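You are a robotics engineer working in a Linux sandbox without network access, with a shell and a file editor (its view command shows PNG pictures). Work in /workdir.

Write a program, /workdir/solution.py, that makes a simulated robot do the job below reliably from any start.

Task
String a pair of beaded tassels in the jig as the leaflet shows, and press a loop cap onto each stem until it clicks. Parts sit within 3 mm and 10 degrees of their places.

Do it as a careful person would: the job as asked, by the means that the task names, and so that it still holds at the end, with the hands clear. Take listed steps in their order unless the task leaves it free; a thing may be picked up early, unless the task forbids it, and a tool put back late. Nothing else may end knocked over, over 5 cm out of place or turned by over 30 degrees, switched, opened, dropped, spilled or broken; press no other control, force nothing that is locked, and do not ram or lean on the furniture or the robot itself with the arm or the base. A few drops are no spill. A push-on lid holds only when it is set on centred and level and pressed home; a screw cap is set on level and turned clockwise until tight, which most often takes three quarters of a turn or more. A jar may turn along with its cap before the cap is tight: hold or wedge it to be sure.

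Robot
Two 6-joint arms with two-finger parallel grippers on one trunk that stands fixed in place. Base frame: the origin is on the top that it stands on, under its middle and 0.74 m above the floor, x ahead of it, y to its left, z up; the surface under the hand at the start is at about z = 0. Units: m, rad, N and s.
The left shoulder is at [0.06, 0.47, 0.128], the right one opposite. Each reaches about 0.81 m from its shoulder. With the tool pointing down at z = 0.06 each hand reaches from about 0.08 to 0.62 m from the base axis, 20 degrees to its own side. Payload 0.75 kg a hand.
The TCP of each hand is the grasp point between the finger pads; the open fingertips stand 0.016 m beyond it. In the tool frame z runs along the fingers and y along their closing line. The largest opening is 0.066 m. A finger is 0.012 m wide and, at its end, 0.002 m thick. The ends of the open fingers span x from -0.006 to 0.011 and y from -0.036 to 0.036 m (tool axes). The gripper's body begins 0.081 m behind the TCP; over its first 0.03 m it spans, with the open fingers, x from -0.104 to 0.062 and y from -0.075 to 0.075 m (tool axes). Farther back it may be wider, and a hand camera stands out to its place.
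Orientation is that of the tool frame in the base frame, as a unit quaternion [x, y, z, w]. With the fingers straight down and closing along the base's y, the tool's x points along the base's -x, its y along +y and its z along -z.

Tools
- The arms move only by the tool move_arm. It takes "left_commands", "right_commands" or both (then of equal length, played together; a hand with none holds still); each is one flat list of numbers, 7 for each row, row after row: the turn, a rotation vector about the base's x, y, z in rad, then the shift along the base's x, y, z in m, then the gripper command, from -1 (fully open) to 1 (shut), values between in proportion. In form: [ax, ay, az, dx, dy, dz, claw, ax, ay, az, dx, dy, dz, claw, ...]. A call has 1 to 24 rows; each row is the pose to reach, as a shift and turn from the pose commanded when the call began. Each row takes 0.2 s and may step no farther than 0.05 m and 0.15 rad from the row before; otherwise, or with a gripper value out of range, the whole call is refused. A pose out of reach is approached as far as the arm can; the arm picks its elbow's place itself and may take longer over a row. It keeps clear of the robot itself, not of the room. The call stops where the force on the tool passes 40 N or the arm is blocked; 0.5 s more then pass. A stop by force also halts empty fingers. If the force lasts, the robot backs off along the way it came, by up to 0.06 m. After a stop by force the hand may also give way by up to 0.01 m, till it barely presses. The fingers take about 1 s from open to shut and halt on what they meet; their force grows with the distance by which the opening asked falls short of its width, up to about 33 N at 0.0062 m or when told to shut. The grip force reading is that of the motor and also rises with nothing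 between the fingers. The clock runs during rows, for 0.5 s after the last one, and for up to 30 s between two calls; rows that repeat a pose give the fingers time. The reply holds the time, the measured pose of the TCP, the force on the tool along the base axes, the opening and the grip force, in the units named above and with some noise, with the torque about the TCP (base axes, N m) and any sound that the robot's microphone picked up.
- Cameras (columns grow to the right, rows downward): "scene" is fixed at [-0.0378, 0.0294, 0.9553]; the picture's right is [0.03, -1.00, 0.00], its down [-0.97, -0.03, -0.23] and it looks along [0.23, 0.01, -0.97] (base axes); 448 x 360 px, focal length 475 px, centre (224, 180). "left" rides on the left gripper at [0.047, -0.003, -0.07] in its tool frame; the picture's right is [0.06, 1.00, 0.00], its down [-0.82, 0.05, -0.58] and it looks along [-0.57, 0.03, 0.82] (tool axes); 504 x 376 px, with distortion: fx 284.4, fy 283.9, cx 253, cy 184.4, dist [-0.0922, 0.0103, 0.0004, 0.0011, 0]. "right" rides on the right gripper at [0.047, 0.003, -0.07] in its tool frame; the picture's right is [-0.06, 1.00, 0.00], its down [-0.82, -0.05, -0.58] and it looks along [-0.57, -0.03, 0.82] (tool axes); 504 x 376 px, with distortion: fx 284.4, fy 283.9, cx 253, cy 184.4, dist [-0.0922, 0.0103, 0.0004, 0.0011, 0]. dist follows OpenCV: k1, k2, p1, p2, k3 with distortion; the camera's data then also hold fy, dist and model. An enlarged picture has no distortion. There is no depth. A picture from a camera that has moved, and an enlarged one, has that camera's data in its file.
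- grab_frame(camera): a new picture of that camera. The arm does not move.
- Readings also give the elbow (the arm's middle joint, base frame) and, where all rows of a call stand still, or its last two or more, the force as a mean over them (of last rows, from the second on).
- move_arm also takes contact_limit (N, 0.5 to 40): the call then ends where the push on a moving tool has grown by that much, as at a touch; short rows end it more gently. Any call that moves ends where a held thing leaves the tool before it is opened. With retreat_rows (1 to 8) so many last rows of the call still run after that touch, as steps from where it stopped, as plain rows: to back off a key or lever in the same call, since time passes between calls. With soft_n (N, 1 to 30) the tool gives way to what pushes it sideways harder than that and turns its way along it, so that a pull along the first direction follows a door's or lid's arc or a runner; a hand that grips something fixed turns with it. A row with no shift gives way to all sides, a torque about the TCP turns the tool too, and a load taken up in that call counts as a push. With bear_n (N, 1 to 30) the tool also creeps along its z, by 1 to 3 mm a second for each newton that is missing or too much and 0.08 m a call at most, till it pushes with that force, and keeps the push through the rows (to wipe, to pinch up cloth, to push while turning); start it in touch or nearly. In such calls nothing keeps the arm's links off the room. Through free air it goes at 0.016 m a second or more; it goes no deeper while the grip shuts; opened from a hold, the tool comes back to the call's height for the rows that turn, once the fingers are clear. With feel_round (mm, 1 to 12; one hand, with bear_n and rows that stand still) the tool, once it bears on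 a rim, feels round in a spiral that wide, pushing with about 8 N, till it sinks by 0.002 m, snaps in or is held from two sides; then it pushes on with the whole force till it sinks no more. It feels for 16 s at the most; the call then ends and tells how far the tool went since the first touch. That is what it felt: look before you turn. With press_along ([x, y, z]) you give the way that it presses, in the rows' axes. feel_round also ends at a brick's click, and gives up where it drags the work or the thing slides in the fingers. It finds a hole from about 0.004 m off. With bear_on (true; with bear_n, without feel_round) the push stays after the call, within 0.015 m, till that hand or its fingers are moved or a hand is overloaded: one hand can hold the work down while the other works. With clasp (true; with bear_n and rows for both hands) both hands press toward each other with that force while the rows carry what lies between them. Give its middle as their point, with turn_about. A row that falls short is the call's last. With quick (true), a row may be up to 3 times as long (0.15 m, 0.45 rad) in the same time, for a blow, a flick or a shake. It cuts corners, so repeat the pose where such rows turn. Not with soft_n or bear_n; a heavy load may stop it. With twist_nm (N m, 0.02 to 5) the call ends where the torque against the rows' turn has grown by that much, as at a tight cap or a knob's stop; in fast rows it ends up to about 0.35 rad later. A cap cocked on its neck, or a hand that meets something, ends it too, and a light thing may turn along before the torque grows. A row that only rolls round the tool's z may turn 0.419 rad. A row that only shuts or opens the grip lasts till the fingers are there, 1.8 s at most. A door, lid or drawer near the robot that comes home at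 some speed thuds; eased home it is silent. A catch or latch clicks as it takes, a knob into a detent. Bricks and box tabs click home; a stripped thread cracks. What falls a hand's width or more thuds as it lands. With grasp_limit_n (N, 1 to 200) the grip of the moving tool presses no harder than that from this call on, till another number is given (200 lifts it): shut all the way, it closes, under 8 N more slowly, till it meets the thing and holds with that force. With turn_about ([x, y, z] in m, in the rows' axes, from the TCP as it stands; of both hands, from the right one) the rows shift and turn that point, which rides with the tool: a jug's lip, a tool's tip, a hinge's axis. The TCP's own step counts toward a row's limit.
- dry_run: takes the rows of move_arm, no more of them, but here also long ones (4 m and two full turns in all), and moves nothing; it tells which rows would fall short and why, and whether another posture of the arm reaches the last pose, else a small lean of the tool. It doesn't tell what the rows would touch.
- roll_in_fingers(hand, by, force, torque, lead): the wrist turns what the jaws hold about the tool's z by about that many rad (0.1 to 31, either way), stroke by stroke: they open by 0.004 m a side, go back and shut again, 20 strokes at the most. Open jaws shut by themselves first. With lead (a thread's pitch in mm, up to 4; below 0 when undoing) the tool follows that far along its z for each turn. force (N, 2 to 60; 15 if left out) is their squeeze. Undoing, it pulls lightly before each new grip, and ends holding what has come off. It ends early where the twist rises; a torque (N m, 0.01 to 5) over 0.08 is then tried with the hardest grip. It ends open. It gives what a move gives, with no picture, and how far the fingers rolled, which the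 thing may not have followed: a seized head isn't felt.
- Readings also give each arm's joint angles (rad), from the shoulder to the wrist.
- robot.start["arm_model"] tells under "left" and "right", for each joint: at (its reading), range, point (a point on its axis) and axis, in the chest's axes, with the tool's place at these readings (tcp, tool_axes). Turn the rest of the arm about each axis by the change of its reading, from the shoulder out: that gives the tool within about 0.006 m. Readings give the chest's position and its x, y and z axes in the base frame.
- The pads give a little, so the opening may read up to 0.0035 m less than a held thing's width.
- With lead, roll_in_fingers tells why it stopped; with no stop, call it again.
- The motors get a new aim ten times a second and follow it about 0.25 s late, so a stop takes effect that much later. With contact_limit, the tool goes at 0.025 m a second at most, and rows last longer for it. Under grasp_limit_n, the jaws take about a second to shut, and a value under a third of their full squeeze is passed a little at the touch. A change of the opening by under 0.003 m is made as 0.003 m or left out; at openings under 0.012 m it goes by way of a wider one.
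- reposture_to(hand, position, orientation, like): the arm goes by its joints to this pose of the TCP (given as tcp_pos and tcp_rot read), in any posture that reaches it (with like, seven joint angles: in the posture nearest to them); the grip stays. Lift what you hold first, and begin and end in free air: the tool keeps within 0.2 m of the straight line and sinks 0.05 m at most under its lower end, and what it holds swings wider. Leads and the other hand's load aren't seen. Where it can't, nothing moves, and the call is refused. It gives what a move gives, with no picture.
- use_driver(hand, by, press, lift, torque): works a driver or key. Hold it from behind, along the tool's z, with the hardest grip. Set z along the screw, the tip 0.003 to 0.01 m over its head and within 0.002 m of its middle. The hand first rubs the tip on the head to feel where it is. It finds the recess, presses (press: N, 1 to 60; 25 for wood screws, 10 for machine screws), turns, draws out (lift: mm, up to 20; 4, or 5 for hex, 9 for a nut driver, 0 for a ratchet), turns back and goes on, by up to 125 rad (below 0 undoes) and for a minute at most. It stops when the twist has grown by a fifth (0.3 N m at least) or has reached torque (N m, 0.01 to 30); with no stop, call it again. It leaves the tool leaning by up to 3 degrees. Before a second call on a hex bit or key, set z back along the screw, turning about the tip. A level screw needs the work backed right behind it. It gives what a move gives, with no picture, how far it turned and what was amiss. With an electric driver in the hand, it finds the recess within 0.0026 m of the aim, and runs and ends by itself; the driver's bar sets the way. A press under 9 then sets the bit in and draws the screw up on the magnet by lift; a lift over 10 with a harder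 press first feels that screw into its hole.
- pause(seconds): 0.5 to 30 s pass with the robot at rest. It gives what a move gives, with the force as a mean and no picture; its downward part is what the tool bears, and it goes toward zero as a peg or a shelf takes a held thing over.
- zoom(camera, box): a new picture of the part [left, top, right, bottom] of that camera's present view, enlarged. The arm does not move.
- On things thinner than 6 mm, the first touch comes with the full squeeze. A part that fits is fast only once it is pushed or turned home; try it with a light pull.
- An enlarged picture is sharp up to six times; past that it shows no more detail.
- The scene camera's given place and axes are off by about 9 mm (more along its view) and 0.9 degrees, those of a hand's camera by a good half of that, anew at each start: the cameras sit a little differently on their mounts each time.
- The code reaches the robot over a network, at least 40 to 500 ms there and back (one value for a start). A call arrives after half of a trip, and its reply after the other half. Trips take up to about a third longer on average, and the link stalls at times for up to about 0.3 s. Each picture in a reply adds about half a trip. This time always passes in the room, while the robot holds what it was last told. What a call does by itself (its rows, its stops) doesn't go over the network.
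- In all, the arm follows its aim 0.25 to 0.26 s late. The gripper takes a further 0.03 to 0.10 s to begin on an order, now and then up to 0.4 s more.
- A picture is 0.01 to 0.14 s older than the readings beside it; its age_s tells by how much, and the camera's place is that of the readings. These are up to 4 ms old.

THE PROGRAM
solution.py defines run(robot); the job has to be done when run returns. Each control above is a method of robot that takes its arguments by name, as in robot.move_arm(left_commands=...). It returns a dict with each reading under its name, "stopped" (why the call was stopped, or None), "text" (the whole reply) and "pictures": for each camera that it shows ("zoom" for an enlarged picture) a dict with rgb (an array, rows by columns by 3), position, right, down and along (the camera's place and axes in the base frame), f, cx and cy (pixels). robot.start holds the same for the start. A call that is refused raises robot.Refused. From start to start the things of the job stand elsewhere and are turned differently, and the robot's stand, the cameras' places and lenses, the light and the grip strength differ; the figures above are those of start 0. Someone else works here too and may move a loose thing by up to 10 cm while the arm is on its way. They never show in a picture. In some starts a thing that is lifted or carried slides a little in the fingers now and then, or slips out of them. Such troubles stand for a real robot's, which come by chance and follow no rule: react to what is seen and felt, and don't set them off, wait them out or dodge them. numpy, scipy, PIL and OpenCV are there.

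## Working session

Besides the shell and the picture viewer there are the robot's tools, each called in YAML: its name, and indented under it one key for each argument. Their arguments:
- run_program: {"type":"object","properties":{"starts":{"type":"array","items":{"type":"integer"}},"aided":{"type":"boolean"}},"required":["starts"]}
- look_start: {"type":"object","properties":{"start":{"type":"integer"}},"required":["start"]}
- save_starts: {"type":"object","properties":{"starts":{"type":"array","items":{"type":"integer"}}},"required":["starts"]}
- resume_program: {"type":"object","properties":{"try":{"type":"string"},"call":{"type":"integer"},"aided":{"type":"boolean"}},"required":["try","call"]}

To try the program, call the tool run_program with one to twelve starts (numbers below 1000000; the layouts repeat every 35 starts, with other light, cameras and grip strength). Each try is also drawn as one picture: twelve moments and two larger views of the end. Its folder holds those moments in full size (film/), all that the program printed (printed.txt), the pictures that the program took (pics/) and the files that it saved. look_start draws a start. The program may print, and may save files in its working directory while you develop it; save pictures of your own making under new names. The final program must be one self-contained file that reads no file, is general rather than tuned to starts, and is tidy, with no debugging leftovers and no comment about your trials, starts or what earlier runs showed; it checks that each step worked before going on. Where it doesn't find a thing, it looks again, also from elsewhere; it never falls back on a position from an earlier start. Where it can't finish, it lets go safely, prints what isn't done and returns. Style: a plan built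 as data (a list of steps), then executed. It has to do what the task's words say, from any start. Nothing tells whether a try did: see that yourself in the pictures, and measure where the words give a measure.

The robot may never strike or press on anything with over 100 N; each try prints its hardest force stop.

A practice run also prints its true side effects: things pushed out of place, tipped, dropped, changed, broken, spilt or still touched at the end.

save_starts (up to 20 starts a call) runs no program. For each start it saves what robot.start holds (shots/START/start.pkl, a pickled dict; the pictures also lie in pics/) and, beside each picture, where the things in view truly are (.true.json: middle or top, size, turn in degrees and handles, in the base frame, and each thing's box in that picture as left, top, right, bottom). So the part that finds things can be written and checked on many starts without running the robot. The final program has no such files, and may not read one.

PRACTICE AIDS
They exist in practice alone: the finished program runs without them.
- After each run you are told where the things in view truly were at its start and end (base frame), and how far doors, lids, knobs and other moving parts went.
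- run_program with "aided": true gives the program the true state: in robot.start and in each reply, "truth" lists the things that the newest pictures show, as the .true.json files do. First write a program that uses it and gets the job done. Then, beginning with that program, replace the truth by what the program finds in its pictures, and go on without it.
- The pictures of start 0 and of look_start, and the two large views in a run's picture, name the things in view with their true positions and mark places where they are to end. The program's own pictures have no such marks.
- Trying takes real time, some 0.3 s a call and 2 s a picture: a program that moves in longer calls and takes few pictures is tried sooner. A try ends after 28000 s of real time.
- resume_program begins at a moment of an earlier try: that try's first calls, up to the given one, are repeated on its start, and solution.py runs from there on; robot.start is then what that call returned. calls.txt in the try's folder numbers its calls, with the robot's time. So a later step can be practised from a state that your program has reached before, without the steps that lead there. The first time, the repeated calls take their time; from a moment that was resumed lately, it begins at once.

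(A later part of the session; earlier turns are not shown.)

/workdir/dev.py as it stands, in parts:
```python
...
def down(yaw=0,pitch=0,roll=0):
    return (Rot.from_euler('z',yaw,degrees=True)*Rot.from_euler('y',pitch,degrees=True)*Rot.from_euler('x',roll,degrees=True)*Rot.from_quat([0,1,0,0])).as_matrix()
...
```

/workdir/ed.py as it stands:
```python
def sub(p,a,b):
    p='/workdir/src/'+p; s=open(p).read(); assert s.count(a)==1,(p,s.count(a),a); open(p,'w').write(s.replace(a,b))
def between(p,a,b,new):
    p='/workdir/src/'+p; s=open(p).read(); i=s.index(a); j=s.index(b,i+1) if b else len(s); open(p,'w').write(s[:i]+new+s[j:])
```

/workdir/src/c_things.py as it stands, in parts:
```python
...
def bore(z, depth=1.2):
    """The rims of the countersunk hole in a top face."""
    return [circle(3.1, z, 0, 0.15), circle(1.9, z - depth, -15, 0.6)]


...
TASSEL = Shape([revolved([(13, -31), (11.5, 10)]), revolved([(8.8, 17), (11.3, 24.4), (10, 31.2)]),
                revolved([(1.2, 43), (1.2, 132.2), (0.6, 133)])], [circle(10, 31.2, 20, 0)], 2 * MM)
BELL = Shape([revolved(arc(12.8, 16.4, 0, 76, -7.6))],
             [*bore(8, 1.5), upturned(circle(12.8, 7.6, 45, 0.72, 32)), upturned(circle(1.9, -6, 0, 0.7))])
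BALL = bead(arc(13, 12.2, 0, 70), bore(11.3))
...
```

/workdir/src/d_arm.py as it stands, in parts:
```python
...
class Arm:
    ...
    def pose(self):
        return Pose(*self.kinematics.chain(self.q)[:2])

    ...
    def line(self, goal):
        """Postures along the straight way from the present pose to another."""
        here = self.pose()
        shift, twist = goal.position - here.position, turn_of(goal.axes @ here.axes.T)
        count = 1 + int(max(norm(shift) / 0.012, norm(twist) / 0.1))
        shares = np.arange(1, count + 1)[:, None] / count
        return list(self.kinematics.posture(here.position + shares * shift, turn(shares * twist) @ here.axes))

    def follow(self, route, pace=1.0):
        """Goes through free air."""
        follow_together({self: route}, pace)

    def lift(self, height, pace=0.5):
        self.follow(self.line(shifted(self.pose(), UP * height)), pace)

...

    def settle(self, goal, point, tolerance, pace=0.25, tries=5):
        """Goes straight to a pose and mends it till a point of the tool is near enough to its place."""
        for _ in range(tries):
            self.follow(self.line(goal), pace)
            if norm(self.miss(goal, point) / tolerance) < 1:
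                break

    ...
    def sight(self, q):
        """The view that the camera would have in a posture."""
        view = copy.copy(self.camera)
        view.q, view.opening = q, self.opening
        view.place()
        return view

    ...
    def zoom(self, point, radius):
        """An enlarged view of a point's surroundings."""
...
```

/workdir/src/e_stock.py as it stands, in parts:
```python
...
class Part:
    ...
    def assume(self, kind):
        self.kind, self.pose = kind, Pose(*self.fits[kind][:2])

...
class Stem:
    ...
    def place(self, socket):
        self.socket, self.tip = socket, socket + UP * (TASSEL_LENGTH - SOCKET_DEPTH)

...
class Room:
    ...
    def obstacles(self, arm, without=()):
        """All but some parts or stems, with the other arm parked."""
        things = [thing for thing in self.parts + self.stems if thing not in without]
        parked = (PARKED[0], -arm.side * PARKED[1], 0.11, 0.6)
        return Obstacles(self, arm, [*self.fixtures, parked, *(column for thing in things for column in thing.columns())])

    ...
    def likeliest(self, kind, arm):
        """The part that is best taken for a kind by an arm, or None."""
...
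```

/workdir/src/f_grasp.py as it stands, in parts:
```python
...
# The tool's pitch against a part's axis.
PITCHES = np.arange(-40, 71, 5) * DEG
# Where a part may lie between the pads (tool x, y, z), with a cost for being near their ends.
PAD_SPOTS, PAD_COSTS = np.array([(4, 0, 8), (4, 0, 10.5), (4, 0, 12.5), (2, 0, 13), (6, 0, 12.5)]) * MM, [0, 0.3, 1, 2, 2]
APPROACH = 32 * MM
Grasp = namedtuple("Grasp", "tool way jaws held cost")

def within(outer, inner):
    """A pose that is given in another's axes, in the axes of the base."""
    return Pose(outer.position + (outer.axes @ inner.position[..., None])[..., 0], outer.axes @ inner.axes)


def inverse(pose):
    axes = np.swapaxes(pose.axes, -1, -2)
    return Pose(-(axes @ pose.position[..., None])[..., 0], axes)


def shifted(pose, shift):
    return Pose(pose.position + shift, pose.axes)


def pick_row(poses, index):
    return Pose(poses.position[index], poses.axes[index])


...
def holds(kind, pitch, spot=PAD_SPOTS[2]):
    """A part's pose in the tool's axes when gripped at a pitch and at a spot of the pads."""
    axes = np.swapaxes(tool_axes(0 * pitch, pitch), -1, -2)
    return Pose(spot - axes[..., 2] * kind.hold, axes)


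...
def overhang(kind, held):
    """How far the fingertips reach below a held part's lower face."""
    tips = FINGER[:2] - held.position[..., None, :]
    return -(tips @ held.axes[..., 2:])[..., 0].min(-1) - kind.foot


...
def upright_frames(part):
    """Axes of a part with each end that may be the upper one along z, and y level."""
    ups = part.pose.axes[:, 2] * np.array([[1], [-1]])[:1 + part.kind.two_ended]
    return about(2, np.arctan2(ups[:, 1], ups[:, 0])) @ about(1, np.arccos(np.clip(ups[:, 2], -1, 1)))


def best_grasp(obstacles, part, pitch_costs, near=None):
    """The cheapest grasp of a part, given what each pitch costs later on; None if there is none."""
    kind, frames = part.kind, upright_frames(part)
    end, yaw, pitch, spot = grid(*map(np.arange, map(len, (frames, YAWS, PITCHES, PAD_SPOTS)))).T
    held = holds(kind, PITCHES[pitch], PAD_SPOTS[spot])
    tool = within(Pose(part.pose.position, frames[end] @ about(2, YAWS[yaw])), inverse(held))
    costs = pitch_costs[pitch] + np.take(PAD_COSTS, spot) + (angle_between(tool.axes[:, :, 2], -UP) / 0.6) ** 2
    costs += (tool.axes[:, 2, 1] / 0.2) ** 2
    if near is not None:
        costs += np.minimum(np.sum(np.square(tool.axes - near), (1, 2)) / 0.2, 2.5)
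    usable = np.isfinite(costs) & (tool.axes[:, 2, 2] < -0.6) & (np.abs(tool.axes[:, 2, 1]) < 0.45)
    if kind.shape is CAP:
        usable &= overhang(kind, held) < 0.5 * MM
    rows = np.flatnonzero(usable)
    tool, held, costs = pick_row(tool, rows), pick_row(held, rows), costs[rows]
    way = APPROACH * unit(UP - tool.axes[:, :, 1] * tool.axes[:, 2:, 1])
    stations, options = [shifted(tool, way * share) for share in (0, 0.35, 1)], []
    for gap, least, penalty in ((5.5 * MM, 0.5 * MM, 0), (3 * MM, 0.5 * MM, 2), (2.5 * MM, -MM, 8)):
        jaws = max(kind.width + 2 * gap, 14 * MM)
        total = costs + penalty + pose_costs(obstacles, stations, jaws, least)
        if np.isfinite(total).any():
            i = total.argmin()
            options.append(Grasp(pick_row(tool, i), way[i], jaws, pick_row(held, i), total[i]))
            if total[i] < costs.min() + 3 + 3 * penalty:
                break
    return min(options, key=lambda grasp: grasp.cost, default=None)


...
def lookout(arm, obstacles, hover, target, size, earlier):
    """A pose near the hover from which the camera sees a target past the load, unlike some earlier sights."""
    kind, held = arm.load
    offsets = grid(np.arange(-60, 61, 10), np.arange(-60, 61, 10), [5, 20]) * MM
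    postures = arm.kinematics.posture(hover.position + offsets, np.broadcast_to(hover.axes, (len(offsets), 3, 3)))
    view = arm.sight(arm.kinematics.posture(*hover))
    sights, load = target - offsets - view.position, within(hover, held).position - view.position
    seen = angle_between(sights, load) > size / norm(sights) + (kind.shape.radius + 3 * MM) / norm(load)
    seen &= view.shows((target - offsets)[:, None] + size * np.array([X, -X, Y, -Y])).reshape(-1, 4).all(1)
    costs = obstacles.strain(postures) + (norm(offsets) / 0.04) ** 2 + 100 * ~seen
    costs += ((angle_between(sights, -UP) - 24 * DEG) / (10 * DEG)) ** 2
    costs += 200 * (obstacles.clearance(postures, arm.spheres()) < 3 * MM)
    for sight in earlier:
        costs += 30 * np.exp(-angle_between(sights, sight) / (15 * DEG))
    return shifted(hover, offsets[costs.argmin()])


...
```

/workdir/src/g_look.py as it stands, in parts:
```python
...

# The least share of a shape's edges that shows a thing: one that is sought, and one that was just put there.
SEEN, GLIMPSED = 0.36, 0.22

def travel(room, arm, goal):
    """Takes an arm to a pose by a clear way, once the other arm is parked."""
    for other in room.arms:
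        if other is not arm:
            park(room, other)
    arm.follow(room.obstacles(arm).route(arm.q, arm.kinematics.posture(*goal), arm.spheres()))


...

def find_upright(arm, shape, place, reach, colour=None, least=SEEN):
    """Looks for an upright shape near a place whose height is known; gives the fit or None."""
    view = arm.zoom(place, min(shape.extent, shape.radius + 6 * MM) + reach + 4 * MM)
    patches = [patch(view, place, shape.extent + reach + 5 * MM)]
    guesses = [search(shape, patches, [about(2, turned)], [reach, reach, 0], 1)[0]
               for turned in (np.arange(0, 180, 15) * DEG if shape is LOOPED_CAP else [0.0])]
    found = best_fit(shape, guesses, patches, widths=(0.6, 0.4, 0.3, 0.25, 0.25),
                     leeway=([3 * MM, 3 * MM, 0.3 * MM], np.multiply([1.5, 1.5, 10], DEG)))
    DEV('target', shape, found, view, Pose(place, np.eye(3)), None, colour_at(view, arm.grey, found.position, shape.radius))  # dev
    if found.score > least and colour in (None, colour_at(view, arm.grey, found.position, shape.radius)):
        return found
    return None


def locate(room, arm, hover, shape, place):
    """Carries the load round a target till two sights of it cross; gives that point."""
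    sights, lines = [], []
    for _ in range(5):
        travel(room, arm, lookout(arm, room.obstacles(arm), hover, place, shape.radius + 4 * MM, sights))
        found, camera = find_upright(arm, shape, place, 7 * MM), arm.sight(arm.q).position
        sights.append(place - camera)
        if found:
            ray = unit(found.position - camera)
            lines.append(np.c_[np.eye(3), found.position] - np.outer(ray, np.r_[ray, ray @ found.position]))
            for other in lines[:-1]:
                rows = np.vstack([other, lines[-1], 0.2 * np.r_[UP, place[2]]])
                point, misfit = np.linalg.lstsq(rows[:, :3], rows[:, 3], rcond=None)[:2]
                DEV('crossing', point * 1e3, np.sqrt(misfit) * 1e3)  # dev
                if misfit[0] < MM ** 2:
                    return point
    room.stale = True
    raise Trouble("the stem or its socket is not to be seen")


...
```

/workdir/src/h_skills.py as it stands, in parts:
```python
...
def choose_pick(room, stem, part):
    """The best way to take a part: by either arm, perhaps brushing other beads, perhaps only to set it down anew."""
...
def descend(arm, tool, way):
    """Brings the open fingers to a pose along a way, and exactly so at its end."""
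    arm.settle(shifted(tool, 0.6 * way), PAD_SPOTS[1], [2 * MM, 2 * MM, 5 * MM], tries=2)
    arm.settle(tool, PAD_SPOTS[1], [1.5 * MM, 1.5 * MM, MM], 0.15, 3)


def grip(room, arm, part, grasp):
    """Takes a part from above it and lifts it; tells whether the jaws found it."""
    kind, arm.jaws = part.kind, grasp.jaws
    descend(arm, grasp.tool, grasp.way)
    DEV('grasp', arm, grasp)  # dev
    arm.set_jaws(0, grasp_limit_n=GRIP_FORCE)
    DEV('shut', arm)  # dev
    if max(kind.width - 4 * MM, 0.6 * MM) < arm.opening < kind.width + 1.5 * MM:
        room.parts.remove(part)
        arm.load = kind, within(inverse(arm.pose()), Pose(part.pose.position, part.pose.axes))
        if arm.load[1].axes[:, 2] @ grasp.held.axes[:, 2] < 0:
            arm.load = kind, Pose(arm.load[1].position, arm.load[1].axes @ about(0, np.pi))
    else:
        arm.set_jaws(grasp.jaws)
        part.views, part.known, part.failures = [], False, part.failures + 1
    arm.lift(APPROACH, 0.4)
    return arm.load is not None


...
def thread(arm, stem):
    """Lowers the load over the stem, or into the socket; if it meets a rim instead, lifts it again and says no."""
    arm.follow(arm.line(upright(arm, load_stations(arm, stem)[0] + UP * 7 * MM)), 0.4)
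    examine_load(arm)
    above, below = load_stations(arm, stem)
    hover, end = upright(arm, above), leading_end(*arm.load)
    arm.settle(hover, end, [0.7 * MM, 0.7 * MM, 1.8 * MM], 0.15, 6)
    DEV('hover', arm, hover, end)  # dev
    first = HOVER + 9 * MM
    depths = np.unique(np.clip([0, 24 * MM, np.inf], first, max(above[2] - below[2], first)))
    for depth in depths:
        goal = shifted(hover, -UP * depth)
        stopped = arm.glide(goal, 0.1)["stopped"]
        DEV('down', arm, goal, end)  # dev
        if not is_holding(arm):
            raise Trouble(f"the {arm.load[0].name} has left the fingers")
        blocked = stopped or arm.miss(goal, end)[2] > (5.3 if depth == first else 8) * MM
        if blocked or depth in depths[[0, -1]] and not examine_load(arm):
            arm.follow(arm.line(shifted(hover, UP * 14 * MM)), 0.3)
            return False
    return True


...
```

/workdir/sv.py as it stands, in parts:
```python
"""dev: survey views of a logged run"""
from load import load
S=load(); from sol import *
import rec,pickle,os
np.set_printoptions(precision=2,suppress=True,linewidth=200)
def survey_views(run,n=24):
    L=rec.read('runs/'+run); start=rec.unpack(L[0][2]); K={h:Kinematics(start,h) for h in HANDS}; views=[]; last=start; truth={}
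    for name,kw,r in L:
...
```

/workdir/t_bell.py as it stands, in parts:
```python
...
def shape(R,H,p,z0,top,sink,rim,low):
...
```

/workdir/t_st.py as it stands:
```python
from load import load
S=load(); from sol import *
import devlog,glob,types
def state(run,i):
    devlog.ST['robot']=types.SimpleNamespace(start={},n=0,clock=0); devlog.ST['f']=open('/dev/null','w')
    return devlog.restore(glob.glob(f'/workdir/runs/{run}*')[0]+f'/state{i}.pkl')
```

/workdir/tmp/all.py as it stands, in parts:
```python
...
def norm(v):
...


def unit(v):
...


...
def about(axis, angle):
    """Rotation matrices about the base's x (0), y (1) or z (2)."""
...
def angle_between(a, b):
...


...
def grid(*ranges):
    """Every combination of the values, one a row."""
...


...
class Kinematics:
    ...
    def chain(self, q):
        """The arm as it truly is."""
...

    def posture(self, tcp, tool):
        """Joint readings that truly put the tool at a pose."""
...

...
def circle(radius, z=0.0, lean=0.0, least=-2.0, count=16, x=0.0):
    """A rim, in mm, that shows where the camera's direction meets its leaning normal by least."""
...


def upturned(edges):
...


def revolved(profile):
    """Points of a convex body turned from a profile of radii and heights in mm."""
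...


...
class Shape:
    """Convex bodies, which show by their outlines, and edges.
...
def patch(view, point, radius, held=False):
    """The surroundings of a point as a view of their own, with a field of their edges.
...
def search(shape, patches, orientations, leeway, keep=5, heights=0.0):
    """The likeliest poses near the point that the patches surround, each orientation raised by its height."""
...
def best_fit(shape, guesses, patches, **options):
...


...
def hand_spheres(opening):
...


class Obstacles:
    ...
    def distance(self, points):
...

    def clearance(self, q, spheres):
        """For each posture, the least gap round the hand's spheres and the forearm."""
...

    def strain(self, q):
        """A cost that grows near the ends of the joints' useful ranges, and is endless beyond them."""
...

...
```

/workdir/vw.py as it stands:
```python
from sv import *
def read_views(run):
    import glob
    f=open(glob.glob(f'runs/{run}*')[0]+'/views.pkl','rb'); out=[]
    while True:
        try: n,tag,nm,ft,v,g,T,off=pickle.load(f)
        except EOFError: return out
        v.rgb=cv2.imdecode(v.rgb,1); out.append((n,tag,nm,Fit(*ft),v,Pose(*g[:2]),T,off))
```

```bash
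cd /workdir; cat > tmp/e.py <<'E'
from ed import *
sub('f_grasp.py',"PITCHES = np.arange(-40, 71, 5) * DEG","PITCHES = np.r_[-110:-40:10, -40:40:5, 40:111:10] * DEG")
sub('f_grasp.py',"APPROACH = 32 * MM\n","APPROACH, TASSEL_APPROACH = 32 * MM, 72 * MM\n")
sub('f_grasp.py',"""    way = APPROACH * unit(UP - tool.axes[:, :, 1] * tool.axes[:, 2:, 1])
""","""    way = unit(UP - tool.axes[:, :, 1] * tool.axes[:, 2:, 1]) * (TASSEL_APPROACH if kind.shape is TASSEL else APPROACH)
""")
sub('f_grasp.py',"jaws = max(kind.width + 2 * gap, 14 * MM)","jaws = max(kind.width, 10 * MM) + 2 * gap")
sub('f_grasp.py',"""    costs += ((angle_between(sights, -UP) - 24 * DEG) / (10 * DEG)) ** 2
""","""    costs += ((angle_between(sights, -UP) - 24 * DEG) / (10 * DEG)) ** 2
    costs += (np.maximum(angle_between(sights, view.axes[:, 2]) - 28 * DEG, 0) / (4 * DEG)) ** 2
""")
sub('h_skills.py',"arm.settle(shifted(tool, 0.6 * way), PAD_SPOTS[1]","arm.settle(shifted(tool, way - 13 * MM * unit(way)), PAD_SPOTS[1]")
sub('h_skills.py',"""    arm.lift(APPROACH, 0.4)
    return arm.load""","""    arm.lift(norm(grasp.way), 0.4)
    return arm.load""")
sub('g_look.py',"""# The least share of a shape's edges that shows a thing: one that is sought, and one that was just put there.
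SEEN, GLIMPSED = 0.36, 0.22""","""# The least share of a shape's edges that shows a thing: beyond doubt, where it is sought, where it was just put.
CLEAR, SEEN, GLIMPSED = 0.52, 0.36, 0.22""")
sub('g_look.py',"""    for _ in range(5):
        travel(room, arm, lookout(arm, room.obstacles(arm), hover, place, shape.radius + 4 * MM, sights))
        found, camera = find_upright(arm, shape, place, 7 * MM), arm.sight(arm.q).position
""","""    for least in (CLEAR, CLEAR, CLEAR, SEEN, SEEN, SEEN):
        travel(room, arm, lookout(arm, room.obstacles(arm), hover, place, shape.radius + 7 * MM, sights))
        found, camera = find_upright(arm, shape, place, 7 * MM, least=least), arm.sight(arm.q).position
""")
sub('c_things.py',"""BELL = Shape([revolved(arc(12.8, 16.4, 0, 76, -7.6))],
             [*bore(8, 1.5), upturned(circle(12.8, 7.6, 45, 0.72, 32)), upturned(circle(1.9, -6, 0, 0.7))])""",
"""BELL = Shape([revolved([(12.8, -7.3), (12.6, -3.8), (12.1, -0.9), (11.3, 1.6), (10.1, 3.8), (8.6, 5.7), (6, 7.8)])],
             [*bore(7.8, 1.5), upturned(circle(12.8, 5.7, 45, 0.72, 32)), upturned(circle(1.9, -6, 0, 0.7))])""")
E
PYTHONPATH=. python3 tmp/e.py; cat t_bell.py | head -40; grep -n "hover miss" runs/016*/dev.txt | cut -c1-120; grep -n -A6 "^\[45[0-2] " runs/016*/dev.txt | cut -c1-160 | head -40
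```

```text
from vw import *
from scipy.optimize import minimize
D=[]
for run,ids in(('015',(19,20,21,22,26,27,28,29,31,32)),('016',(21,22,25,28,29,30,31,32,39))):
    V={x[0]:x for x in read_views(run)}
    for i in ids:
        n,tag,nm,f,v,g,T,off=V[i]; tcp,tool=v.kinematics.chain(v.q)[:2] if tag=='held' else (np.zeros(3),np.eye(3))
        p=tcp+tool@f.position; t=min([t for t in T if 'bell' in t['name']],key=lambda t:norm(np.array(t['centre'])+off-p))
        D.append((run,n,tag,f,[patch(v,f.position,.021,tag=='held')],tcp,tool,t))
def shape(R,H,p,z0,top,sink,rim,low):
    a=np.linspace(0,90,10)*DEG; r=R*np.cos(a)**(2/p); z=z0+H*np.sin(a)**(2/p); k=z<top
    prof=[(R,-rim)]+list(zip(r[k],z[k]))+[(max(np.interp(top,z,r),3.1),top)]
    return Shape([revolved(prof)],[*bore(top,sink),upturned(circle(R,rim,45,.72,32)),upturned(circle(1.9,-low,0,.7))]),prof
def ev(sh,show=False):
    tot=0
    for run,n,tag,f,P,tcp,tool,t in D:
        a=fit(sh,Pose(*f[:2]),P,widths=(.8,.5,.3,.25,.25),leeway=(2*MM,6*DEG)); tilt=angle_between(tool@a.axes[:,2],UP)/DEG; dz=((tcp+tool@a.position)[2]-t['centre'][2])*1e3
        tot+=100*a.score-.6*(tilt-t['tilt'])**2-1*(dz+.5)**2
        if show: print(run,n,tag,f'{a.score:.2f} tilt {tilt:.1f}/{t["tilt"]} dz {dz:.1f}')
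    return -tot/len(D)
print(ev(BELL,True))
x=np.array([12.8,15.5,2.1,-7,8,1.5,7.8,6]); st=np.array([.2,.5,.15,1,.3,.3,.4,1.5]); b=ev(shape(*x)[0])
for it in range(5):
    for i in range(len(x)):
        for s in(1,-1):
            while True:
                y=x.copy(); y[i]+=s*st[i]
                if y[3]+y[1]<y[4]+.05: y[1]=y[4]+.05-y[3]
                c=ev(shape(*y)[0])
                if c<b-.01: x,b=y,c
                else: break
    st*=.7; print(x,b,flush=True)
ev(shape(*x)[0],True); print(np.round(shape(*x)[1],1).tolist())
14:[57 106s 158r] hover miss [0.1 0.1 1. ] F [-2.0, 8.3, -1.2] op 1.3  
48:[143 264s 401r] hover miss [-0.   0.1  0.9] F [-8.0, -15.2, -5.9] op 1.3  
67:[165 300s 454r] hover miss [-0.5  0.   0.4] F [5.1, 10.1, 1.0] op 23.5  
92:[198 360s 547r] hover miss [ 0.6 -0.   0.6] F [6.2, -14.2, 3.2] op 23.4  
111:[225 402s 608r] hover miss [ 0.2 -0.1  0.2] F [-3.3, 14.6, -3.2] op 24.4  
130:[252 444s 665r] hover miss [-0.1 -0.   0.9] F [-3.8, -4.7, -0.3] op 24.5  
149:[276 481s 720r] hover miss [0.3 0.4 0. ] F [11.3, 20.6, 6.5] op 16.9  
168:[305 526s 793r] hover miss [0.7 0.3 0.3] F [-1.0, 6.8, -6.4] op 16.8  
187:[328 563s 853r] hover miss [0.5 0.3 0.1] F [5.6, -20.8, 5.9] op 18.9  
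209:[395 688s 1009r] hover miss [-0.2 -0.2 -1.5] F [7.6, 17.1, 4.1] op 18.8  
229:[420 726s 1060r] hover miss [-0.2  0.2 -0.4] F [8.9, 23.0, 6.1] op 16.9  
254:[452 786s 1139r] hover miss [ 0.4 -0.4  0.4] F [-2.6, 12.7, -5.6] op 16.9  
261:[465 802s 1161r] hover miss [-0.3  0.3 -0.6] F [2.0, -10.0, -0.4] op 16.9  
280:[488 835s 1199r] hover miss [-0.2 -0.5 -1. ] F [4.5, -17.4, 4.2] op 15.5  
298:[513 874s 1257r] hover miss [ 0.2 -0.4  0.1] F [4.9, 10.9, 0.6] op 15.5  
253:[451 783s 1137r] held stone spacer #105 0.59 at [ 2.6 -0.1 13. ] moved [ 0.4 -0.1 -0.4] turned 3 pitch 21 roll -0 
254:[452 786s 1139r] hover miss [ 0.4 -0.4  0.4] F [-2.6, 12.7, -5.6] op 16.9  
255-[453 788s 1142r] down miss [ 1.2 -4.6  8.2] F [1.3, -9.9, 13.2] op 16.9  
256-[455 789s 1146r] held stone spacer #106 0.60 at [ 2.5 -0.2 13.1] moved [-0.1 -0.   0.1] turned 2 pitch 23 roll 0 
257-[457 792s 1149r] target rod #107 0.66 at [184.7 -12.6 177.9] moved [-0.1 -0.  -0. ]  tilt 0  brass
258-[459 794s 1152r] target rod #108 0.64 at [184.5 -12.3 177.9] moved [-0.3  0.3  0. ]  tilt 1  brass
259-[459 794s 1152r] crossing [184.5 -12.5 177.5] [0.1]
260-[461 796s 1156r] held stone spacer #109 0.62 at [ 2.8 -0.2 12.7] moved [ 0.2 -0.  -0.4] turned 1 pitch 22 roll 1 
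```

```bash
cd /workdir; grep -E "(hover|down) miss" runs/016*/dev.txt | cut -c1-100; python3 t_bell.py 2>&1 | head -21 &
sleep 25; kill %1 2>/dev/null; true
```

```text
[57 106s 158r] hover miss [0.1 0.1 1. ] F [-2.0, 8.3, -1.2] op 1.3  
[58 107s 160r] down miss [ 0.1 -0.1  1.5] F [1.6, -4.2, 4.8] op 1.3  
[60 110s 164r] down miss [-0.3  0.8 -0.1] F [0.5, 0.4, 2.1] op 1.3  
[61 111s 166r] down miss [-0.1  0.9  0.5] F [0.7, -4.5, 4.3] op 1.3  
[143 264s 401r] hover miss [-0.   0.1  0.9] F [-8.0, -15.2, -5.9] op 1.3  
[144 266s 402r] down miss [-0.1 -0.1 -0.9] F [2.0, 3.4, 3.3] op 1.3  
[146 268s 406r] down miss [0.1 0.5 1.7] F [6.4, 13.6, 3.1] op 1.3  
[147 270s 407r] down miss [-0.1 -0.4 -0.3] F [2.3, 4.5, 4.5] op 1.3  
[165 300s 454r] hover miss [-0.5  0.   0.4] F [5.1, 10.1, 1.0] op 23.5  
[166 301s 457r] down miss [-0.2  0.  -0. ] F [10.5, 20.6, 5.0] op 23.5  
[168 304s 462r] down miss [-0.  -1.  -0.4] F [9.8, 19.9, 3.7] op 23.5  
[169 306s 466r] down miss [-0.4 -1.6 -0.9] F [3.2, 7.2, 4.5] op 23.5  
[198 360s 547r] hover miss [ 0.6 -0.   0.6] F [6.2, -14.2, 3.2] op 23.4  
[199 362s 549r] down miss [0.6 0.6 1.2] F [1.1, -2.8, 4.3] op 23.4  
[201 364s 555r] down miss [0.2 1.2 1.8] F [0.6, -1.2, 4.6] op 23.4  
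[202 367s 559r] down miss [0.2 0.7 1.3] F [1.0, -2.2, 4.4] op 23.4  
[225 402s 608r] hover miss [ 0.2 -0.1  0.2] F [-3.3, 14.6, -3.2] op 24.4  
[226 404s 609r] down miss [ 0.3 -0.  -0.7] F [3.9, -18.1, 4.8] op 24.4  
[228 407s 614r] down miss [ 0.8  0.9 -2.2] F [1.8, -8.1, -0.8] op 24.4  
[229 409s 617r] down miss [0.3 0.2 1.1] F [0.8, -2.7, 5.1] op 24.4  
[252 444s 665r] hover miss [-0.1 -0.   0.9] F [-3.8, -4.7, -0.3] op 24.5  
[253 446s 668r] down miss [-0.2 -0.7 -1.9] F [10.0, 17.4, 4.3] op 24.5  
[255 449s 675r] down miss [-0.2 -0.6 -1.3] F [9.6, 19.6, 4.0] op 24.5  
[256 451s 679r] down miss [-0.5 -2.3 -2. ] F [10.7, 18.6, 4.2] op 24.5  
[276 481s 720r] hover miss [0.3 0.4 0. ] F [11.3, 20.6, 6.5] op 16.9  
[277 483s 722r] down miss [-1.1 -0.7  1.8] F [2.8, 3.4, -1.2] op 16.9  
[279 485s 730r] down miss [-1.8 -0.2 -1.4] F [4.4, 9.2, 4.6] op 16.9  
[280 488s 734r] down miss [-1.5 -0.5 -0. ] F [6.3, 12.6, 3.3] op 16.9  
[305 526s 793r] hover miss [0.7 0.3 0.3] F [-1.0, 6.8, -6.4] op 16.8  
[306 528s 796r] down miss [0.  0.3 2. ] F [5.1, -16.9, 6.1] op 16.8  
[308 530s 804r] down miss [-0.3  0.2  0.6] F [5.5, -20.6, 4.1] op 16.8  
[309 532s 809r] down miss [-0.8  1.2 -0.7] F [1.5, -9.0, 2.9] op 16.8  
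[328 563s 853r] hover miss [0.5 0.3 0.1] F [5.6, -20.8, 5.9] op 18.9  
[329 565s 856r] down miss [ 0.6 -0.1  2.1] F [4.8, -18.9, 5.8] op 18.9  
[331 567s 861r] down miss [0.3 0.6 0.4] F [4.8, -20.0, 4.6] op 18.9  
[332 570s 866r] down miss [-0.1  0.9 -1.4] F [3.1, -13.7, 4.0] op 18.8  
[395 688s 1009r] hover miss [-0.2 -0.2 -1.5] F [7.6, 17.1, 4.1] op 18.8  
[396 690s 1011r] down miss [-0.5 -0.3  0.2] F [8.8, 18.8, 5.5] op 18.8  
[398 692s 1018r] down miss [-0.9 -0.8 -1.7] F [4.1, 8.4, 5.0] op 18.8  
[399 695s 1023r] down miss [-0.7 -0.8 -2.8] F [3.0, 7.3, 3.2] op 18.8  
[420 726s 1060r] hover miss [-0.2  0.2 -0.4] F [8.9, 23.0, 6.1] op 16.9  
[421 728s 1062r] down miss [-0.2 -1.4  1. ] F [9.7, 20.6, 5.7] op 16.9  
[423 730s 1070r] down miss [-0.5 -1.4 -1.6] F [3.1, 8.4, 4.6] op 16.9  
[424 732s 1073r] down miss [-0.3 -1.1  0. ] F [1.1, 2.9, 3.5] op 16.9  
[452 786s 1139r] hover miss [ 0.4 -0.4  0.4] F [-2.6, 12.7, -5.6] op 16.9  
[453 788s 1142r] down miss [ 1.2 -4.6  8.2] F [1.3, -9.9, 13.2] op 16.9  
[465 802s 1161r] hover miss [-0.3  0.3 -0.6] F [2.0, -10.0, -0.4] op 16.9  
[466 803s 1163r] down miss [-0.2  1.4  0.5] F [0.9, -2.3, 4.6] op 16.9  
[468 806s 1167r] down miss [-0.4  1.4  0.7] F [-0.1, -2.1, 4.4] op 16.9  
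[469 807s 1168r] down miss [-0.7  1.1  1. ] F [-0.3, -2.2, 3.9] op 16.9  
[488 835s 1199r] hover miss [-0.2 -0.5 -1. ] F [4.5, -17.4, 4.2] op 15.5  
[489 836s 1202r] down miss [-0.2  0.6  0.1] F [3.3, -17.4, 4.4] op 15.5  
[491 839s 1209r] down miss [-0.5  0.1  1.2] F [-0.1, -3.0, 4.6] op 15.5  
[513 874s 1257r] hover miss [ 0.2 -0.4  0.1] F [4.9, 10.9, 0.6] op 15.5  
[514 876s 1260r] down miss [-0.1  0.6 -1. ] F [10.5, 21.0, 6.6] op 15.5  
[516 878s 1267r] down miss [0.  1.1 0.7] F [9.6, 20.0, 5.4] op 15.5  
015 19 examine 0.58 tilt 29.1/29 dz -1.3
015 20 examine 0.51 tilt 28.8/29 dz -1.0
015 21 examine 0.56 tilt 29.5/29 dz -0.6
015 22 held 0.55 tilt 1.9/2 dz 0.2
015 26 target 0.56 tilt 0.8/0 dz -1.2
015 27 examine 0.60 tilt 1.7/0 dz 0.1
015 28 examine 0.61 tilt 1.2/0 dz -0.6
015 29 held 0.49 tilt 2.3/3 dz -0.4
015 31 held 0.51 tilt 3.0/5 dz -0.2
015 32 held 0.54 tilt 44.4/46 dz -0.1
016 21 examine 0.55 tilt 0.6/0 dz 0.5
016 22 held 0.51 tilt 2.2/0 dz 0.7
016 25 held 0.50 tilt 3.7/5 dz 0.2
016 28 target 0.47 tilt 0.8/0 dz -1.3
016 29 examine 0.61 tilt 30.5/32 dz -1.5
016 30 examine 0.63 tilt 31.7/32 dz -0.9
016 31 examine 0.60 tilt 30.1/32 dz -1.8
016 32 held 0.64 tilt 33.2/33 dz -0.7
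016 39 target 0.67 tilt 1.4/0 dz -1.0
-54.94943894141964
[12.8  16.5   2.25 -7.    8.    1.5   5.4   6.  ] -54.77986912577549
```

```bash
cd /workdir; cat > tmp/e.py <<'E'
from ed import *
sub('d_arm.py','''    def settle(self, goal, point, tolerance, pace=0.25, tries=5):
        """Goes straight to a pose and mends it till a point of the tool is near enough to its place."""
        for _ in range(tries):
            self.follow(self.line(goal), pace)
''','''    def settle(self, goal, point, tolerance, pace=0.25, tries=5, run_up=0.0):
        """Goes straight to a pose and mends it till a point of the tool is near enough to its place.

        With a run-up it comes from above each time, which leaves the friction as it is on the way further down."""
        for _ in range(tries):
            route = self.line(shifted(goal, UP * run_up))
            self.follow(route + [self.kinematics.posture(*goal)] * (run_up > 0), pace)
''')
sub('h_skills.py',"1.8 * MM], 0.15, 6)","1.8 * MM], 0.1, 5, 6 * MM)")
sub('g_look.py','''def find_upright(arm, shape, place, reach, colour=None, least=SEEN):
    """Looks for an upright shape near a place whose height is known; gives the fit or None."""
    view = arm.zoom(place, min(shape.extent, shape.radius + 6 * MM) + reach + 4 * MM)
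    patches = [patch(view, place, shape.extent + reach + 5 * MM)]
    guesses = [search(shape, patches, [about(2, turned)], [reach, reach, 0], 1)[0]
               for turned in (np.arange(0, 180, 15) * DEG if shape is LOOPED_CAP else [0.0])]
    found = best_fit(shape, guesses, patches, widths=(0.6, 0.4, 0.3, 0.25, 0.25),
                     leeway=([3 * MM, 3 * MM, 0.3 * MM], np.multiply([1.5, 1.5, 10], DEG)))
''','''def find_upright(arm, shape, place, reach, colour=None, least=SEEN):
    """Looks for an upright shape near a place whose height is about known; gives the fit or None."""
    view = arm.zoom(place, min(shape.extent, shape.radius + 6 * MM) + reach + 4 * MM)
    patches = [patch(view, place, shape.extent + reach + 5 * MM)]
    level_view = angle_between(view.position - place, UP) > 50 * DEG
    guesses = [search(shape, patches, [about(2, turned)], [reach, reach, 3 * MM * level_view], 1)[0]
               for turned in (np.arange(0, 180, 15) * DEG if shape is LOOPED_CAP else [0.0])]
    found = best_fit(shape, guesses, patches, widths=(0.6, 0.4, 0.3, 0.25, 0.25),
                     leeway=([3 * MM, 3 * MM, (0.3 + level_view) * MM], np.multiply([1.5, 1.5, 10], DEG)))
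''')
E
PYTHONPATH=. python3 tmp/e.py; echo "016 14 18" > tmp/resume.txt; sh mk.sh res; cat load.py rec.py; cat > tmp/t.py <<'E'
from t_st import *
import time
room=state('016',14)
for p in room.parts: print(p.kind.name,p.pose.position*1e3,p.pose.axes[:,2],p.known)
for s in (1,0):
  stem=room.stems[s]; kind=KINDS['loop cap']; p=room.likeliest(kind,stem.arm); p.assume(kind); p.known=True
  t=time.time(); b=choose_pick(room,stem,p); g=b.grasp
  print(time.time()-t,b.arm.hand,b.direct,b.cost,g and (angle_between(g.tool.axes[:,2],-UP)/DEG,np.arctan2(g.held.axes[0,2],-g.held.axes[2,2])/DEG))
E
PYTHONPATH=. python3 tmp/t.py
```

```text
import glob,sys,types
def load(extra=''):
    m=types.ModuleType('sol'); sys.modules['sol']=m
    for f in sorted(glob.glob('/workdir/src/*.py')): exec(compile(open(f).read(),f,'exec'),m.__dict__)
    exec(extra,m.__dict__); return m
"""development only: records calls for replay"""
import pickle,cv2,numpy as np,time
def pack(r):
    r=dict(r)
    if 'pictures' in r: r['pictures']={k:{**v,'rgb':cv2.imencode('.png',v['rgb'],[cv2.IMWRITE_PNG_COMPRESSION,1])[1]} for k,v in r['pictures'].items()}
    return r
def unpack(r):
    r=dict(r)
    if 'pictures' in r: r['pictures']={k:{**v,'rgb':cv2.imdecode(v['rgb'],1)} for k,v in r['pictures'].items()}
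    return r
class Rec:
    def __init__(s,robot):
        s._r=robot; s.start=robot.start; s.Refused=robot.Refused; s.f=open('log.pkl','wb'); s.n=0; s.clock=0; s.truth={}; s.put(('start',{},pack(robot.start)))
    def put(s,x): pickle.dump(x,s.f); s.f.flush()
    def __getattr__(s,name):
        def call(**kw):
            try: r=getattr(s._r,name)(**kw)
            except s.Refused as e:
                s.put((name,kw,{'refused':str(e)})); raise
            s.n+=1; s.clock=r.get('clock',s.clock); s.last=r; s.put((name,kw,pack(r))); return r
        return call
def read(run):
    out=[]; f=open(run+'/log.pkl','rb')
    while True:
        try: out.append(pickle.load(f))
        except Exception: return out
class End(BaseException): pass
class Replay:
    class Refused(Exception): pass
    def __init__(s,run): s.L=read(run); s.start=unpack(s.L[0][2]); s.i=0; s.n=0; s.clock=0
    def __getattr__(s,name):
        def call(**kw):
            s.i+=1
            if s.i>=len(s.L) or s.L[s.i][0]!=name: raise End(f'replay ends at {s.i}: {name}')
            r=s.L[s.i][2]
            if 'refused' in r: raise s.Refused(r['refused'])
            s.n+=1; s.clock=r.get('clock',s.clock); s.last=r; return unpack(r)
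        return callTraceback (most recent call last):
  File "/workdir/tmp/t.py", line 1, in <module>
    from t_st import *
  File "/workdir/t_st.py", line 2, in <module>
    S=load(); from sol import *
  File "/workdir/load.py", line 4, in load
    for f in sorted(glob.glob('/workdir/src/*.py')): exec(compile(open(f).read(),f,'exec'),m.__dict__)
                                                     ~~~~^^^^^^^^^^^^^^^^^^^^^^^^^^^^^^^^^^^^^^^^^^^^^
  File "/workdir/src/a_base.py", line 7, in <module>
    import cv2
ModuleNotFoundError: No module named 'cv2'
```

```bash
cd /workdir; PYTHONPATH=.:$PYTHONPATH python3 tmp/t.py
```

```text
spare bead [251.5 200.1  16.3] [ 0. -0.  1.] False
spare bead [ 255.3 -120.9   21.2] [-0.   0.9  0.3] False
loop cap [239.9 -80.    5.1] [-0.7  0.7  0.1] False
loop cap [127.3 208.4   4.6] [ 0.3 -1.   0. ] False
pearl [507.7 307.4  13.5] [-0.2 -0.8  0.5] False
pearl [161.   25.   25.6] [ 0.  -0.9  0.4] False
1.075979471206665 right False inf None
0.16195273399353027 left True 8.226435641156792 (np.float64(18.897671338827077), np.float64(-70.0))
```

```bash
cd /workdir; cat > tmp/t.py <<'E'
from t_st import *
import time
room=state('016',14)
print(room.jig.position, [(b.position,b.axes[:,0]) for b in room.boards])
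stem=room.stems[1]; kind=KINDS['loop cap']; part=room.likeliest(kind,stem.arm); part.assume(kind); part.known=True
print(part.pose, part.fits[kind].score)
arm=room.arms[1]; obstacles=room.obstacles(arm,[part])
frames=upright_frames(part)
end, yaw, pitch, spot = grid(*map(np.arange, map(len, (frames, YAWS, PITCHES, PAD_SPOTS)))).T
held = holds(kind, PITCHES[pitch], PAD_SPOTS[spot])
tool = within(Pose(part.pose.position, frames[end] @ about(2, YAWS[yaw])), inverse(held))
usable = (tool.axes[:, 2, 2] < -0.6) & (np.abs(tool.axes[:, 2, 1]) < 0.45)&(overhang(kind, held) < 0.5 * MM)
rows=np.flatnonzero(usable)
t=pick_row(tool,rows); q=arm.kinematics.posture(*t)
st=obstacles.strain(q); cl=obstacles.clearance(q,hand_spheres(.018))
for i in np.argsort(-cl)[:25]:
    r=rows[i]; ch=arm.kinematics.chain(q[i]); sp=hand_spheres(.018); d=obstacles.distance(ch.tcp+sp[:,:3]@ch.tool.T)-sp[:,3]
    print(YAWS[yaw[r]]/DEG,PITCHES[pitch[r]]/DEG,spot[r],st[i],cl[i]*1e3,sp[d.argmin()]*1e3,(ch.tcp+sp[d.argmin(),:3]@ch.tool.T)*1e3)
E
PYTHONPATH=.:$PYTHONPATH python3 tmp/t.py; tail -32 runs/016*/dev.txt | cut -c1-200; ls runs/016*/ | grep -v "^d[0-9]" | head -40
```

```text
[ 0.2 -0.   0. ] [(array([0.3, 0.3, 0. ]), array([1., 0., 0.])), (array([ 0.3, -0.2,  0. ]), array([1., 0., 0.]))]
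Pose(position=array([ 0.2, -0.1,  0. ]), axes=array([[-0.6, -0.4, -0.7],
       [-0.6, -0.5,  0.7],
       [-0.6,  0.8,  0.1]])) 0.42470558298495165
165.0 80.0 3 0.1325696659490072 -1.2671959755863371 [ -2.4 -12.1   4.8   3.9] [232.6 -92.3  10.2]
165.0 80.0 2 0.13272198367112914 -1.8741262464206072 [ -2.4 -12.1   4.8   3.9] [234.1 -93.7  10. ]
-14.999999999999998 -90.0 4 0.14737204010990307 -1.9572795790776418 [ 8.9 12.1  4.8  3.9] [232.7 -92.    9.1]
165.0 90.0 3 0.1576517527668668 -2.2757922705722873 [ -2.4 -12.1   4.8   3.9] [233.7 -93.2   9.5]
-14.999999999999998 -90.0 3 0.14802531542353722 -2.507164195343405 [ 8.9 12.1  4.8  3.9] [235.5 -94.9   9.3]
-14.999999999999998 -90.0 2 0.14801924586139692 -2.8261886574861736 [ 8.9 12.1  4.8  3.9] [234.2 -93.4   9. ]
165.0 90.0 2 0.15879289382232867 -2.9510016668496752 [ -2.4 -12.1   4.8   3.9] [235.2 -94.5   8.9]
-14.999999999999998 -100.0 4 0.1852155900935752 -2.9839129866540124 [ 8.9 12.1  4.8  3.9] [233.7 -92.8   8.4]
165.0 90.0 4 0.15927316481486442 -3.1052508358260225 [ -2.4 -12.1   4.8   3.9] [236.7 -95.9   8.7]
-14.999999999999998 -90.0 1 0.150615400037638 -3.3308044440258513 [ 8.9 12.1  4.8  3.9] [234.4 -93.    7.1]
-14.999999999999998 -100.0 1 0.1899445773169458 -3.745448280844 [ 8.9 12.1  4.8  3.9] [235.2 -93.4   6.1]
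165.0 80.0 1 0.13403107818510557 -3.7816967110406585 [ -2.4 -12.1   4.8   3.9] [234.6 -93.5   8. ]
-180.0 100.0 3 0.0834221262801292 -3.786454096436499 [ 10.  62. -90.  22.] [295.9 -48.  106.8]
-14.999999999999998 -100.0 2 0.1858426379506721 -3.8708631261669186 [ 8.9 12.1  4.8  3.9] [235.2 -94.1   8. ]
-14.999999999999998 -100.0 3 0.1854440075413223 -3.949925583004952 [ 12.1  19.4 -30.2  14.1] [ 233.8 -114.9   38. ]
165.0 90.0 1 0.16154462144482426 -4.383991594970134 [ -2.4 -12.1   4.8   3.9] [235.5 -94.    7. ]
-180.0 100.0 2 0.08351402728791332 -4.607636761069298 [ -9.4 -19.4 -30.2  14.1] [ 243.3 -110.4   43.1]
-165.0 110.0 3 0.08167902234788796 -4.615892004370689 [ -9.4 -19.4 -30.2  14.1] [ 253.9 -106.5   43.5]
165.0 70.0 2 0.1339433318007122 -4.96926510334015 [ 53.   0. -86.  24.] [173.2 -42.4  84.1]
-165.0 100.0 4 0.08614114739768218 -5.053601472208843 [ 12.1  19.4 -30.2  14.1] [263.8 -61.5  41.5]
165.0 100.0 3 0.18630650484183642 -5.1607222297787665 [ -9.4 -19.4 -30.2  14.1] [ 234.8 -115.8   37.7]
-14.999999999999998 -80.0 3 0.11184753994220173 -5.165610477328303 [ -70.    0. -118.   34.] [158.1 -42.4 124.4]
165.0 70.0 1 0.1346877500979146 -5.1938703060150155 [ 53.   0. -86.  24.] [174.  -42.5  82.2]
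-14.999999999999998 -90.0 0 0.15397897763252508 -5.402876992672682 [ 8.  10.  14.8  1. ] [236.8 -87.9  -4.4]
165.0 90.0 0 0.16511357939093116 -5.43390167593956 [ -0.5 -10.   14.8   1. ] [237.1 -88.2  -4.4]
[741 1470s 2032r] pick loop cap [239.4 -79.9   6.2] known False right direct False cost inf
[743 1479s 2048r] examine loop cap #166 0.68 at [239.  -80.6   5.7] moved [-0.3 -0.7 -0.5]  tilt 90 [] {'bell ': 2, 'loop ': 81} 2  brass
[743 1479s 2048r] pick loop cap [239.  -80.6   5.7] known True right direct False cost inf
[743 1479s 2048r] pick loop cap [127.2 208.3   4.6] known False right direct False cost inf
[747 1496s 2065r] examine loop cap #167 0.64 at [128.2 208.2   5.3] moved [ 1.  -0.1  0.7]  tilt 90 [('loop', 1, -5, 2, 90)] {'bell ': 0, 'loop ': 41} 1  brass
[747 1496s 2065r] pick loop cap [128.2 208.2   5.4] known False left direct False cost inf
[749 1504s 2077r] examine loop cap #168 0.67 at [127.7 207.8   5.4] moved [-0.5 -0.4  0. ]  tilt 91 [('loop', 2, -4, 2, 90)] {'bell ': -4, 'loop ': 74} 2  brass
[749 1504s 2078r] pick loop cap [127.7 207.8   5.4] known True left direct False cost inf
[749 1504s 2078r] pick loop cap [239.  -80.6   5.7] known False right direct False cost inf
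[752 1519s 2093r] examine loop cap #169 0.65 at [239.6 -79.8   6.1] moved [0.6 0.8 0.4]  tilt 90 [] {'loop ': 42} 1  brass
[752 1519s 2093r] pick loop cap [239.6 -79.9   6.2] known False right direct False cost inf
[754 1526s 2102r] examine loop cap #170 0.69 at [239.2 -80.5   5.5] moved [-0.4 -0.6 -0.8]  tilt 91 [] {'loop ': 83} 2  brass
[754 1526s 2103r] pick loop cap [239.2 -80.5   5.5] known True right direct False cost inf
[754 1526s 2103r] pick loop cap [127.7 207.8   5.4] known False right direct False cost inf
[758 1540s 2116r] examine loop cap #171 0.70 at [128.3 208.4   5.5] moved [0.6 0.6 0. ]  tilt 91 [('loop', 1, -5, 2, 90)] {'loop ': 42} 1  brass
[758 1540s 2116r] pick loop cap [128.3 208.4   5.4] known False left direct False cost inf
[760 1546s 2125r] examine loop cap #172 0.77 at [127.9 208.8   5. ] moved [-0.3  0.4 -0.4]  tilt 89 [('loop', 2, -5, 2, 90)] {'loop ': 88} 2  brass
[760 1546s 2125r] pick loop cap [127.9 208.8   5. ] known True left direct False cost inf
[760 1546s 2125r] pick loop cap [239.2 -80.5   5.5] known False right direct False cost inf
[763 1557s 2138r] examine loop cap #173 0.67 at [239.4 -79.7   6.1] moved [0.3 0.9 0.6]  tilt 90 [] {'loop ': 44} 1  brass
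[763 1557s 2138r] pick loop cap [239.4 -79.6   6. ] known False right direct False cost inf
[765 1564s 2150r] examine loop cap #174 0.69 at [239.3 -80.4   5.6] moved [-0.2 -0.8 -0.4]  tilt 91 [] {'loop ': 80} 2  brass
[765 1564s 2150r] pick loop cap [239.3 -80.4   5.6] known True right direct False cost inf
[765 1564s 2150r] TROUBLE no loop cap could be found and taken
[768 1573s 2158r] pick loop cap [127.9 208.8   5. ] known False right direct False cost inf
[771 1582s 2170r] examine loop cap #175 0.66 at [128.2 208.4   5.6] moved [ 0.3 -0.4  0.6]  tilt 90 [('loop', 1, -5, 1, 90)] {'loop ': 45} 1  brass
[771 1582s 2170r] pick loop cap [128.2 208.4   5.6] known False left direct True cost 21.6
[773 1588s 2179r] examine loop cap #176 0.76 at [128.1 208.7   4.9] moved [-0.1  0.3 -0.7]  tilt 90 [('loop', 2, -5, 2, 90)] {'loop ': 84} 2  brass
[773 1588s 2180r] pick loop cap [128.1 208.7   4.9] known True left direct False cost inf
[773 1588s 2180r] TROUBLE no loop cap could be found and taken
[776 1596s 2188r] TROUBLE no loop cap could be found and taken
[776 1596s 2188r] GUARD
calls.txt
dev.txt
film
film.png
log.pkl
pics
printed.txt
solution.py
state0.pkl
state1.pkl
state10.pkl
state11.pkl
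state12.pkl
state13.pkl
state14.pkl
state2.pkl
state3.pkl
state4.pkl
state5.pkl
state6.pkl
state7.pkl
state8.pkl
state9.pkl
views.pkl
```

```bash
cd /workdir; cat > tmp/t.py <<'E'
from t_st import *
from vw import read_views
import time
room=state('016',14)
np.set_printoptions(precision=3)
V={x[0]:x for x in read_views('016')}
print(room.jig.position, [(b.position,b.axes[:,0]) for b in room.boards])
stem=room.stems[1]; kind=KINDS['loop cap']; part=room.likeliest(kind,stem.arm); part.assume(kind); part.known=True
part.pose=Pose(*V[174][3][:2])
print(part.pose, part.fits[kind].score)
cv2.imwrite('tmp/a.png',cv2.imdecode(V[173][4].rgb,1)[...,::-1] if V[173][4].rgb.ndim<3 else V[173][4].rgb[...,::-1])
b=choose_pick(room,stem,part); g=b.grasp
print(b.arm.hand,b.direct,b.cost,g and (angle_between(g.tool.axes[:,2],-UP)/DEG,np.arctan2(g.held.axes[0,2],-g.held.axes[2,2])/DEG,g.jaws))
arm=room.arms[1]; obstacles=room.obstacles(arm,[part])
frames=upright_frames(part)
end, yaw, pitch, spot = grid(*map(np.arange, map(len, (frames, YAWS, PITCHES, PAD_SPOTS)))).T
held = holds(kind, PITCHES[pitch], PAD_SPOTS[spot])
tool = within(Pose(part.pose.position, frames[end] @ about(2, YAWS[yaw])), inverse(held))
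usable = (tool.axes[:, 2, 2] < -0.6) & (np.abs(tool.axes[:, 2, 1]) < 0.45)&(overhang(kind, held) < 0.5 * MM)
rows=np.flatnonzero(usable)
t=pick_row(tool,rows); q=arm.kinematics.posture(*t)
st=obstacles.strain(q); cl=obstacles.clearance(q,hand_spheres(.018))
np.set_printoptions(precision=1)
for i in np.argsort(-cl)[:15]:
    r=rows[i]; ch=arm.kinematics.chain(q[i]); sp=hand_spheres(.018); d=obstacles.distance(ch.tcp+sp[:,:3]@ch.tool.T)-sp[:,3]
    print(round(YAWS[yaw[r]]/DEG),round(PITCHES[pitch[r]]/DEG),spot[r],round(st[i],1),round(cl[i]*1e3,1),sp[d.argmin()]*1e3,(ch.tcp+sp[d.argmin(),:3]@ch.tool.T)*1e3)
E
PYTHONPATH=.:$PYTHONPATH python3 tmp/t.py
```

```text
[ 0.234 -0.015  0.04 ] [(array([0.25 , 0.256, 0.008]), array([1.   , 0.005, 0.001])), (array([ 0.252, -0.176,  0.008]), array([1.   , 0.002, 0.002]))]
Pose(position=array([ 0.239, -0.08 ,  0.006]), axes=array([[ 0.622,  0.324, -0.713],
       [ 0.64 ,  0.316,  0.701],
       [ 0.452, -0.892, -0.01 ]])) 0.42470558298495165
right True 17.9044273042679 (np.float64(18.304849998073923), np.float64(80.0), np.float64(0.0178))
165 80 3 0.1 -0.8 [  8.  -10.   14.8   1. ] [229.1 -82.8   0.3]
165 80 2 0.1 -0.9 [  8.  -10.   14.8   1. ] [230.6 -84.3   0.1]
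165 90 3 0.1 -1.3 [ -2.4 -12.1   4.8   3.9] [232.8 -93.3  10.5]
-15 -90 3 0.1 -1.4 [ 8.4 10.8 10.8  2.2] [236.1 -92.7   5. ]
-15 -90 4 0.1 -1.4 [ 8.9 12.1  4.8  3.9] [231.8 -92.2  10. ]
165 90 2 0.1 -1.8 [ -2.4 -12.1   4.8   3.9] [234.3 -94.6  10. ]
-15 -90 2 0.1 -1.8 [ 8.9 12.1  4.8  3.9] [233.2 -93.6  10. ]
165 90 4 0.1 -1.9 [ -1.2 -10.8  10.8   2.2] [236.8 -93.3   4.6]
165 100 3 0.2 -2.2 [ -2.4 -12.1   4.8   3.9] [233.9 -94.1   9.6]
-15 -100 4 0.2 -2.3 [ 8.9 12.1  4.8  3.9] [232.8 -93.    9.4]
-15 -100 3 0.2 -2.6 [ 8.9 12.1  4.8  3.9] [235.7 -95.7   9.2]
-15 -100 2 0.2 -2.8 [ 8.9 12.1  4.8  3.9] [234.3 -94.3   9.1]
-165 110 2 0.1 -2.8 [ 12.1  19.4 -30.2  14.1] [264.9 -63.8  42.1]
165 80 1 0.1 -2.8 [  8.  -10.   14.8   1. ] [231.2 -84.2  -1.7]
165 100 2 0.2 -3.2 [ -9.4 -19.4 -30.2  14.1] [ 233.4 -115.4   39.2]
```

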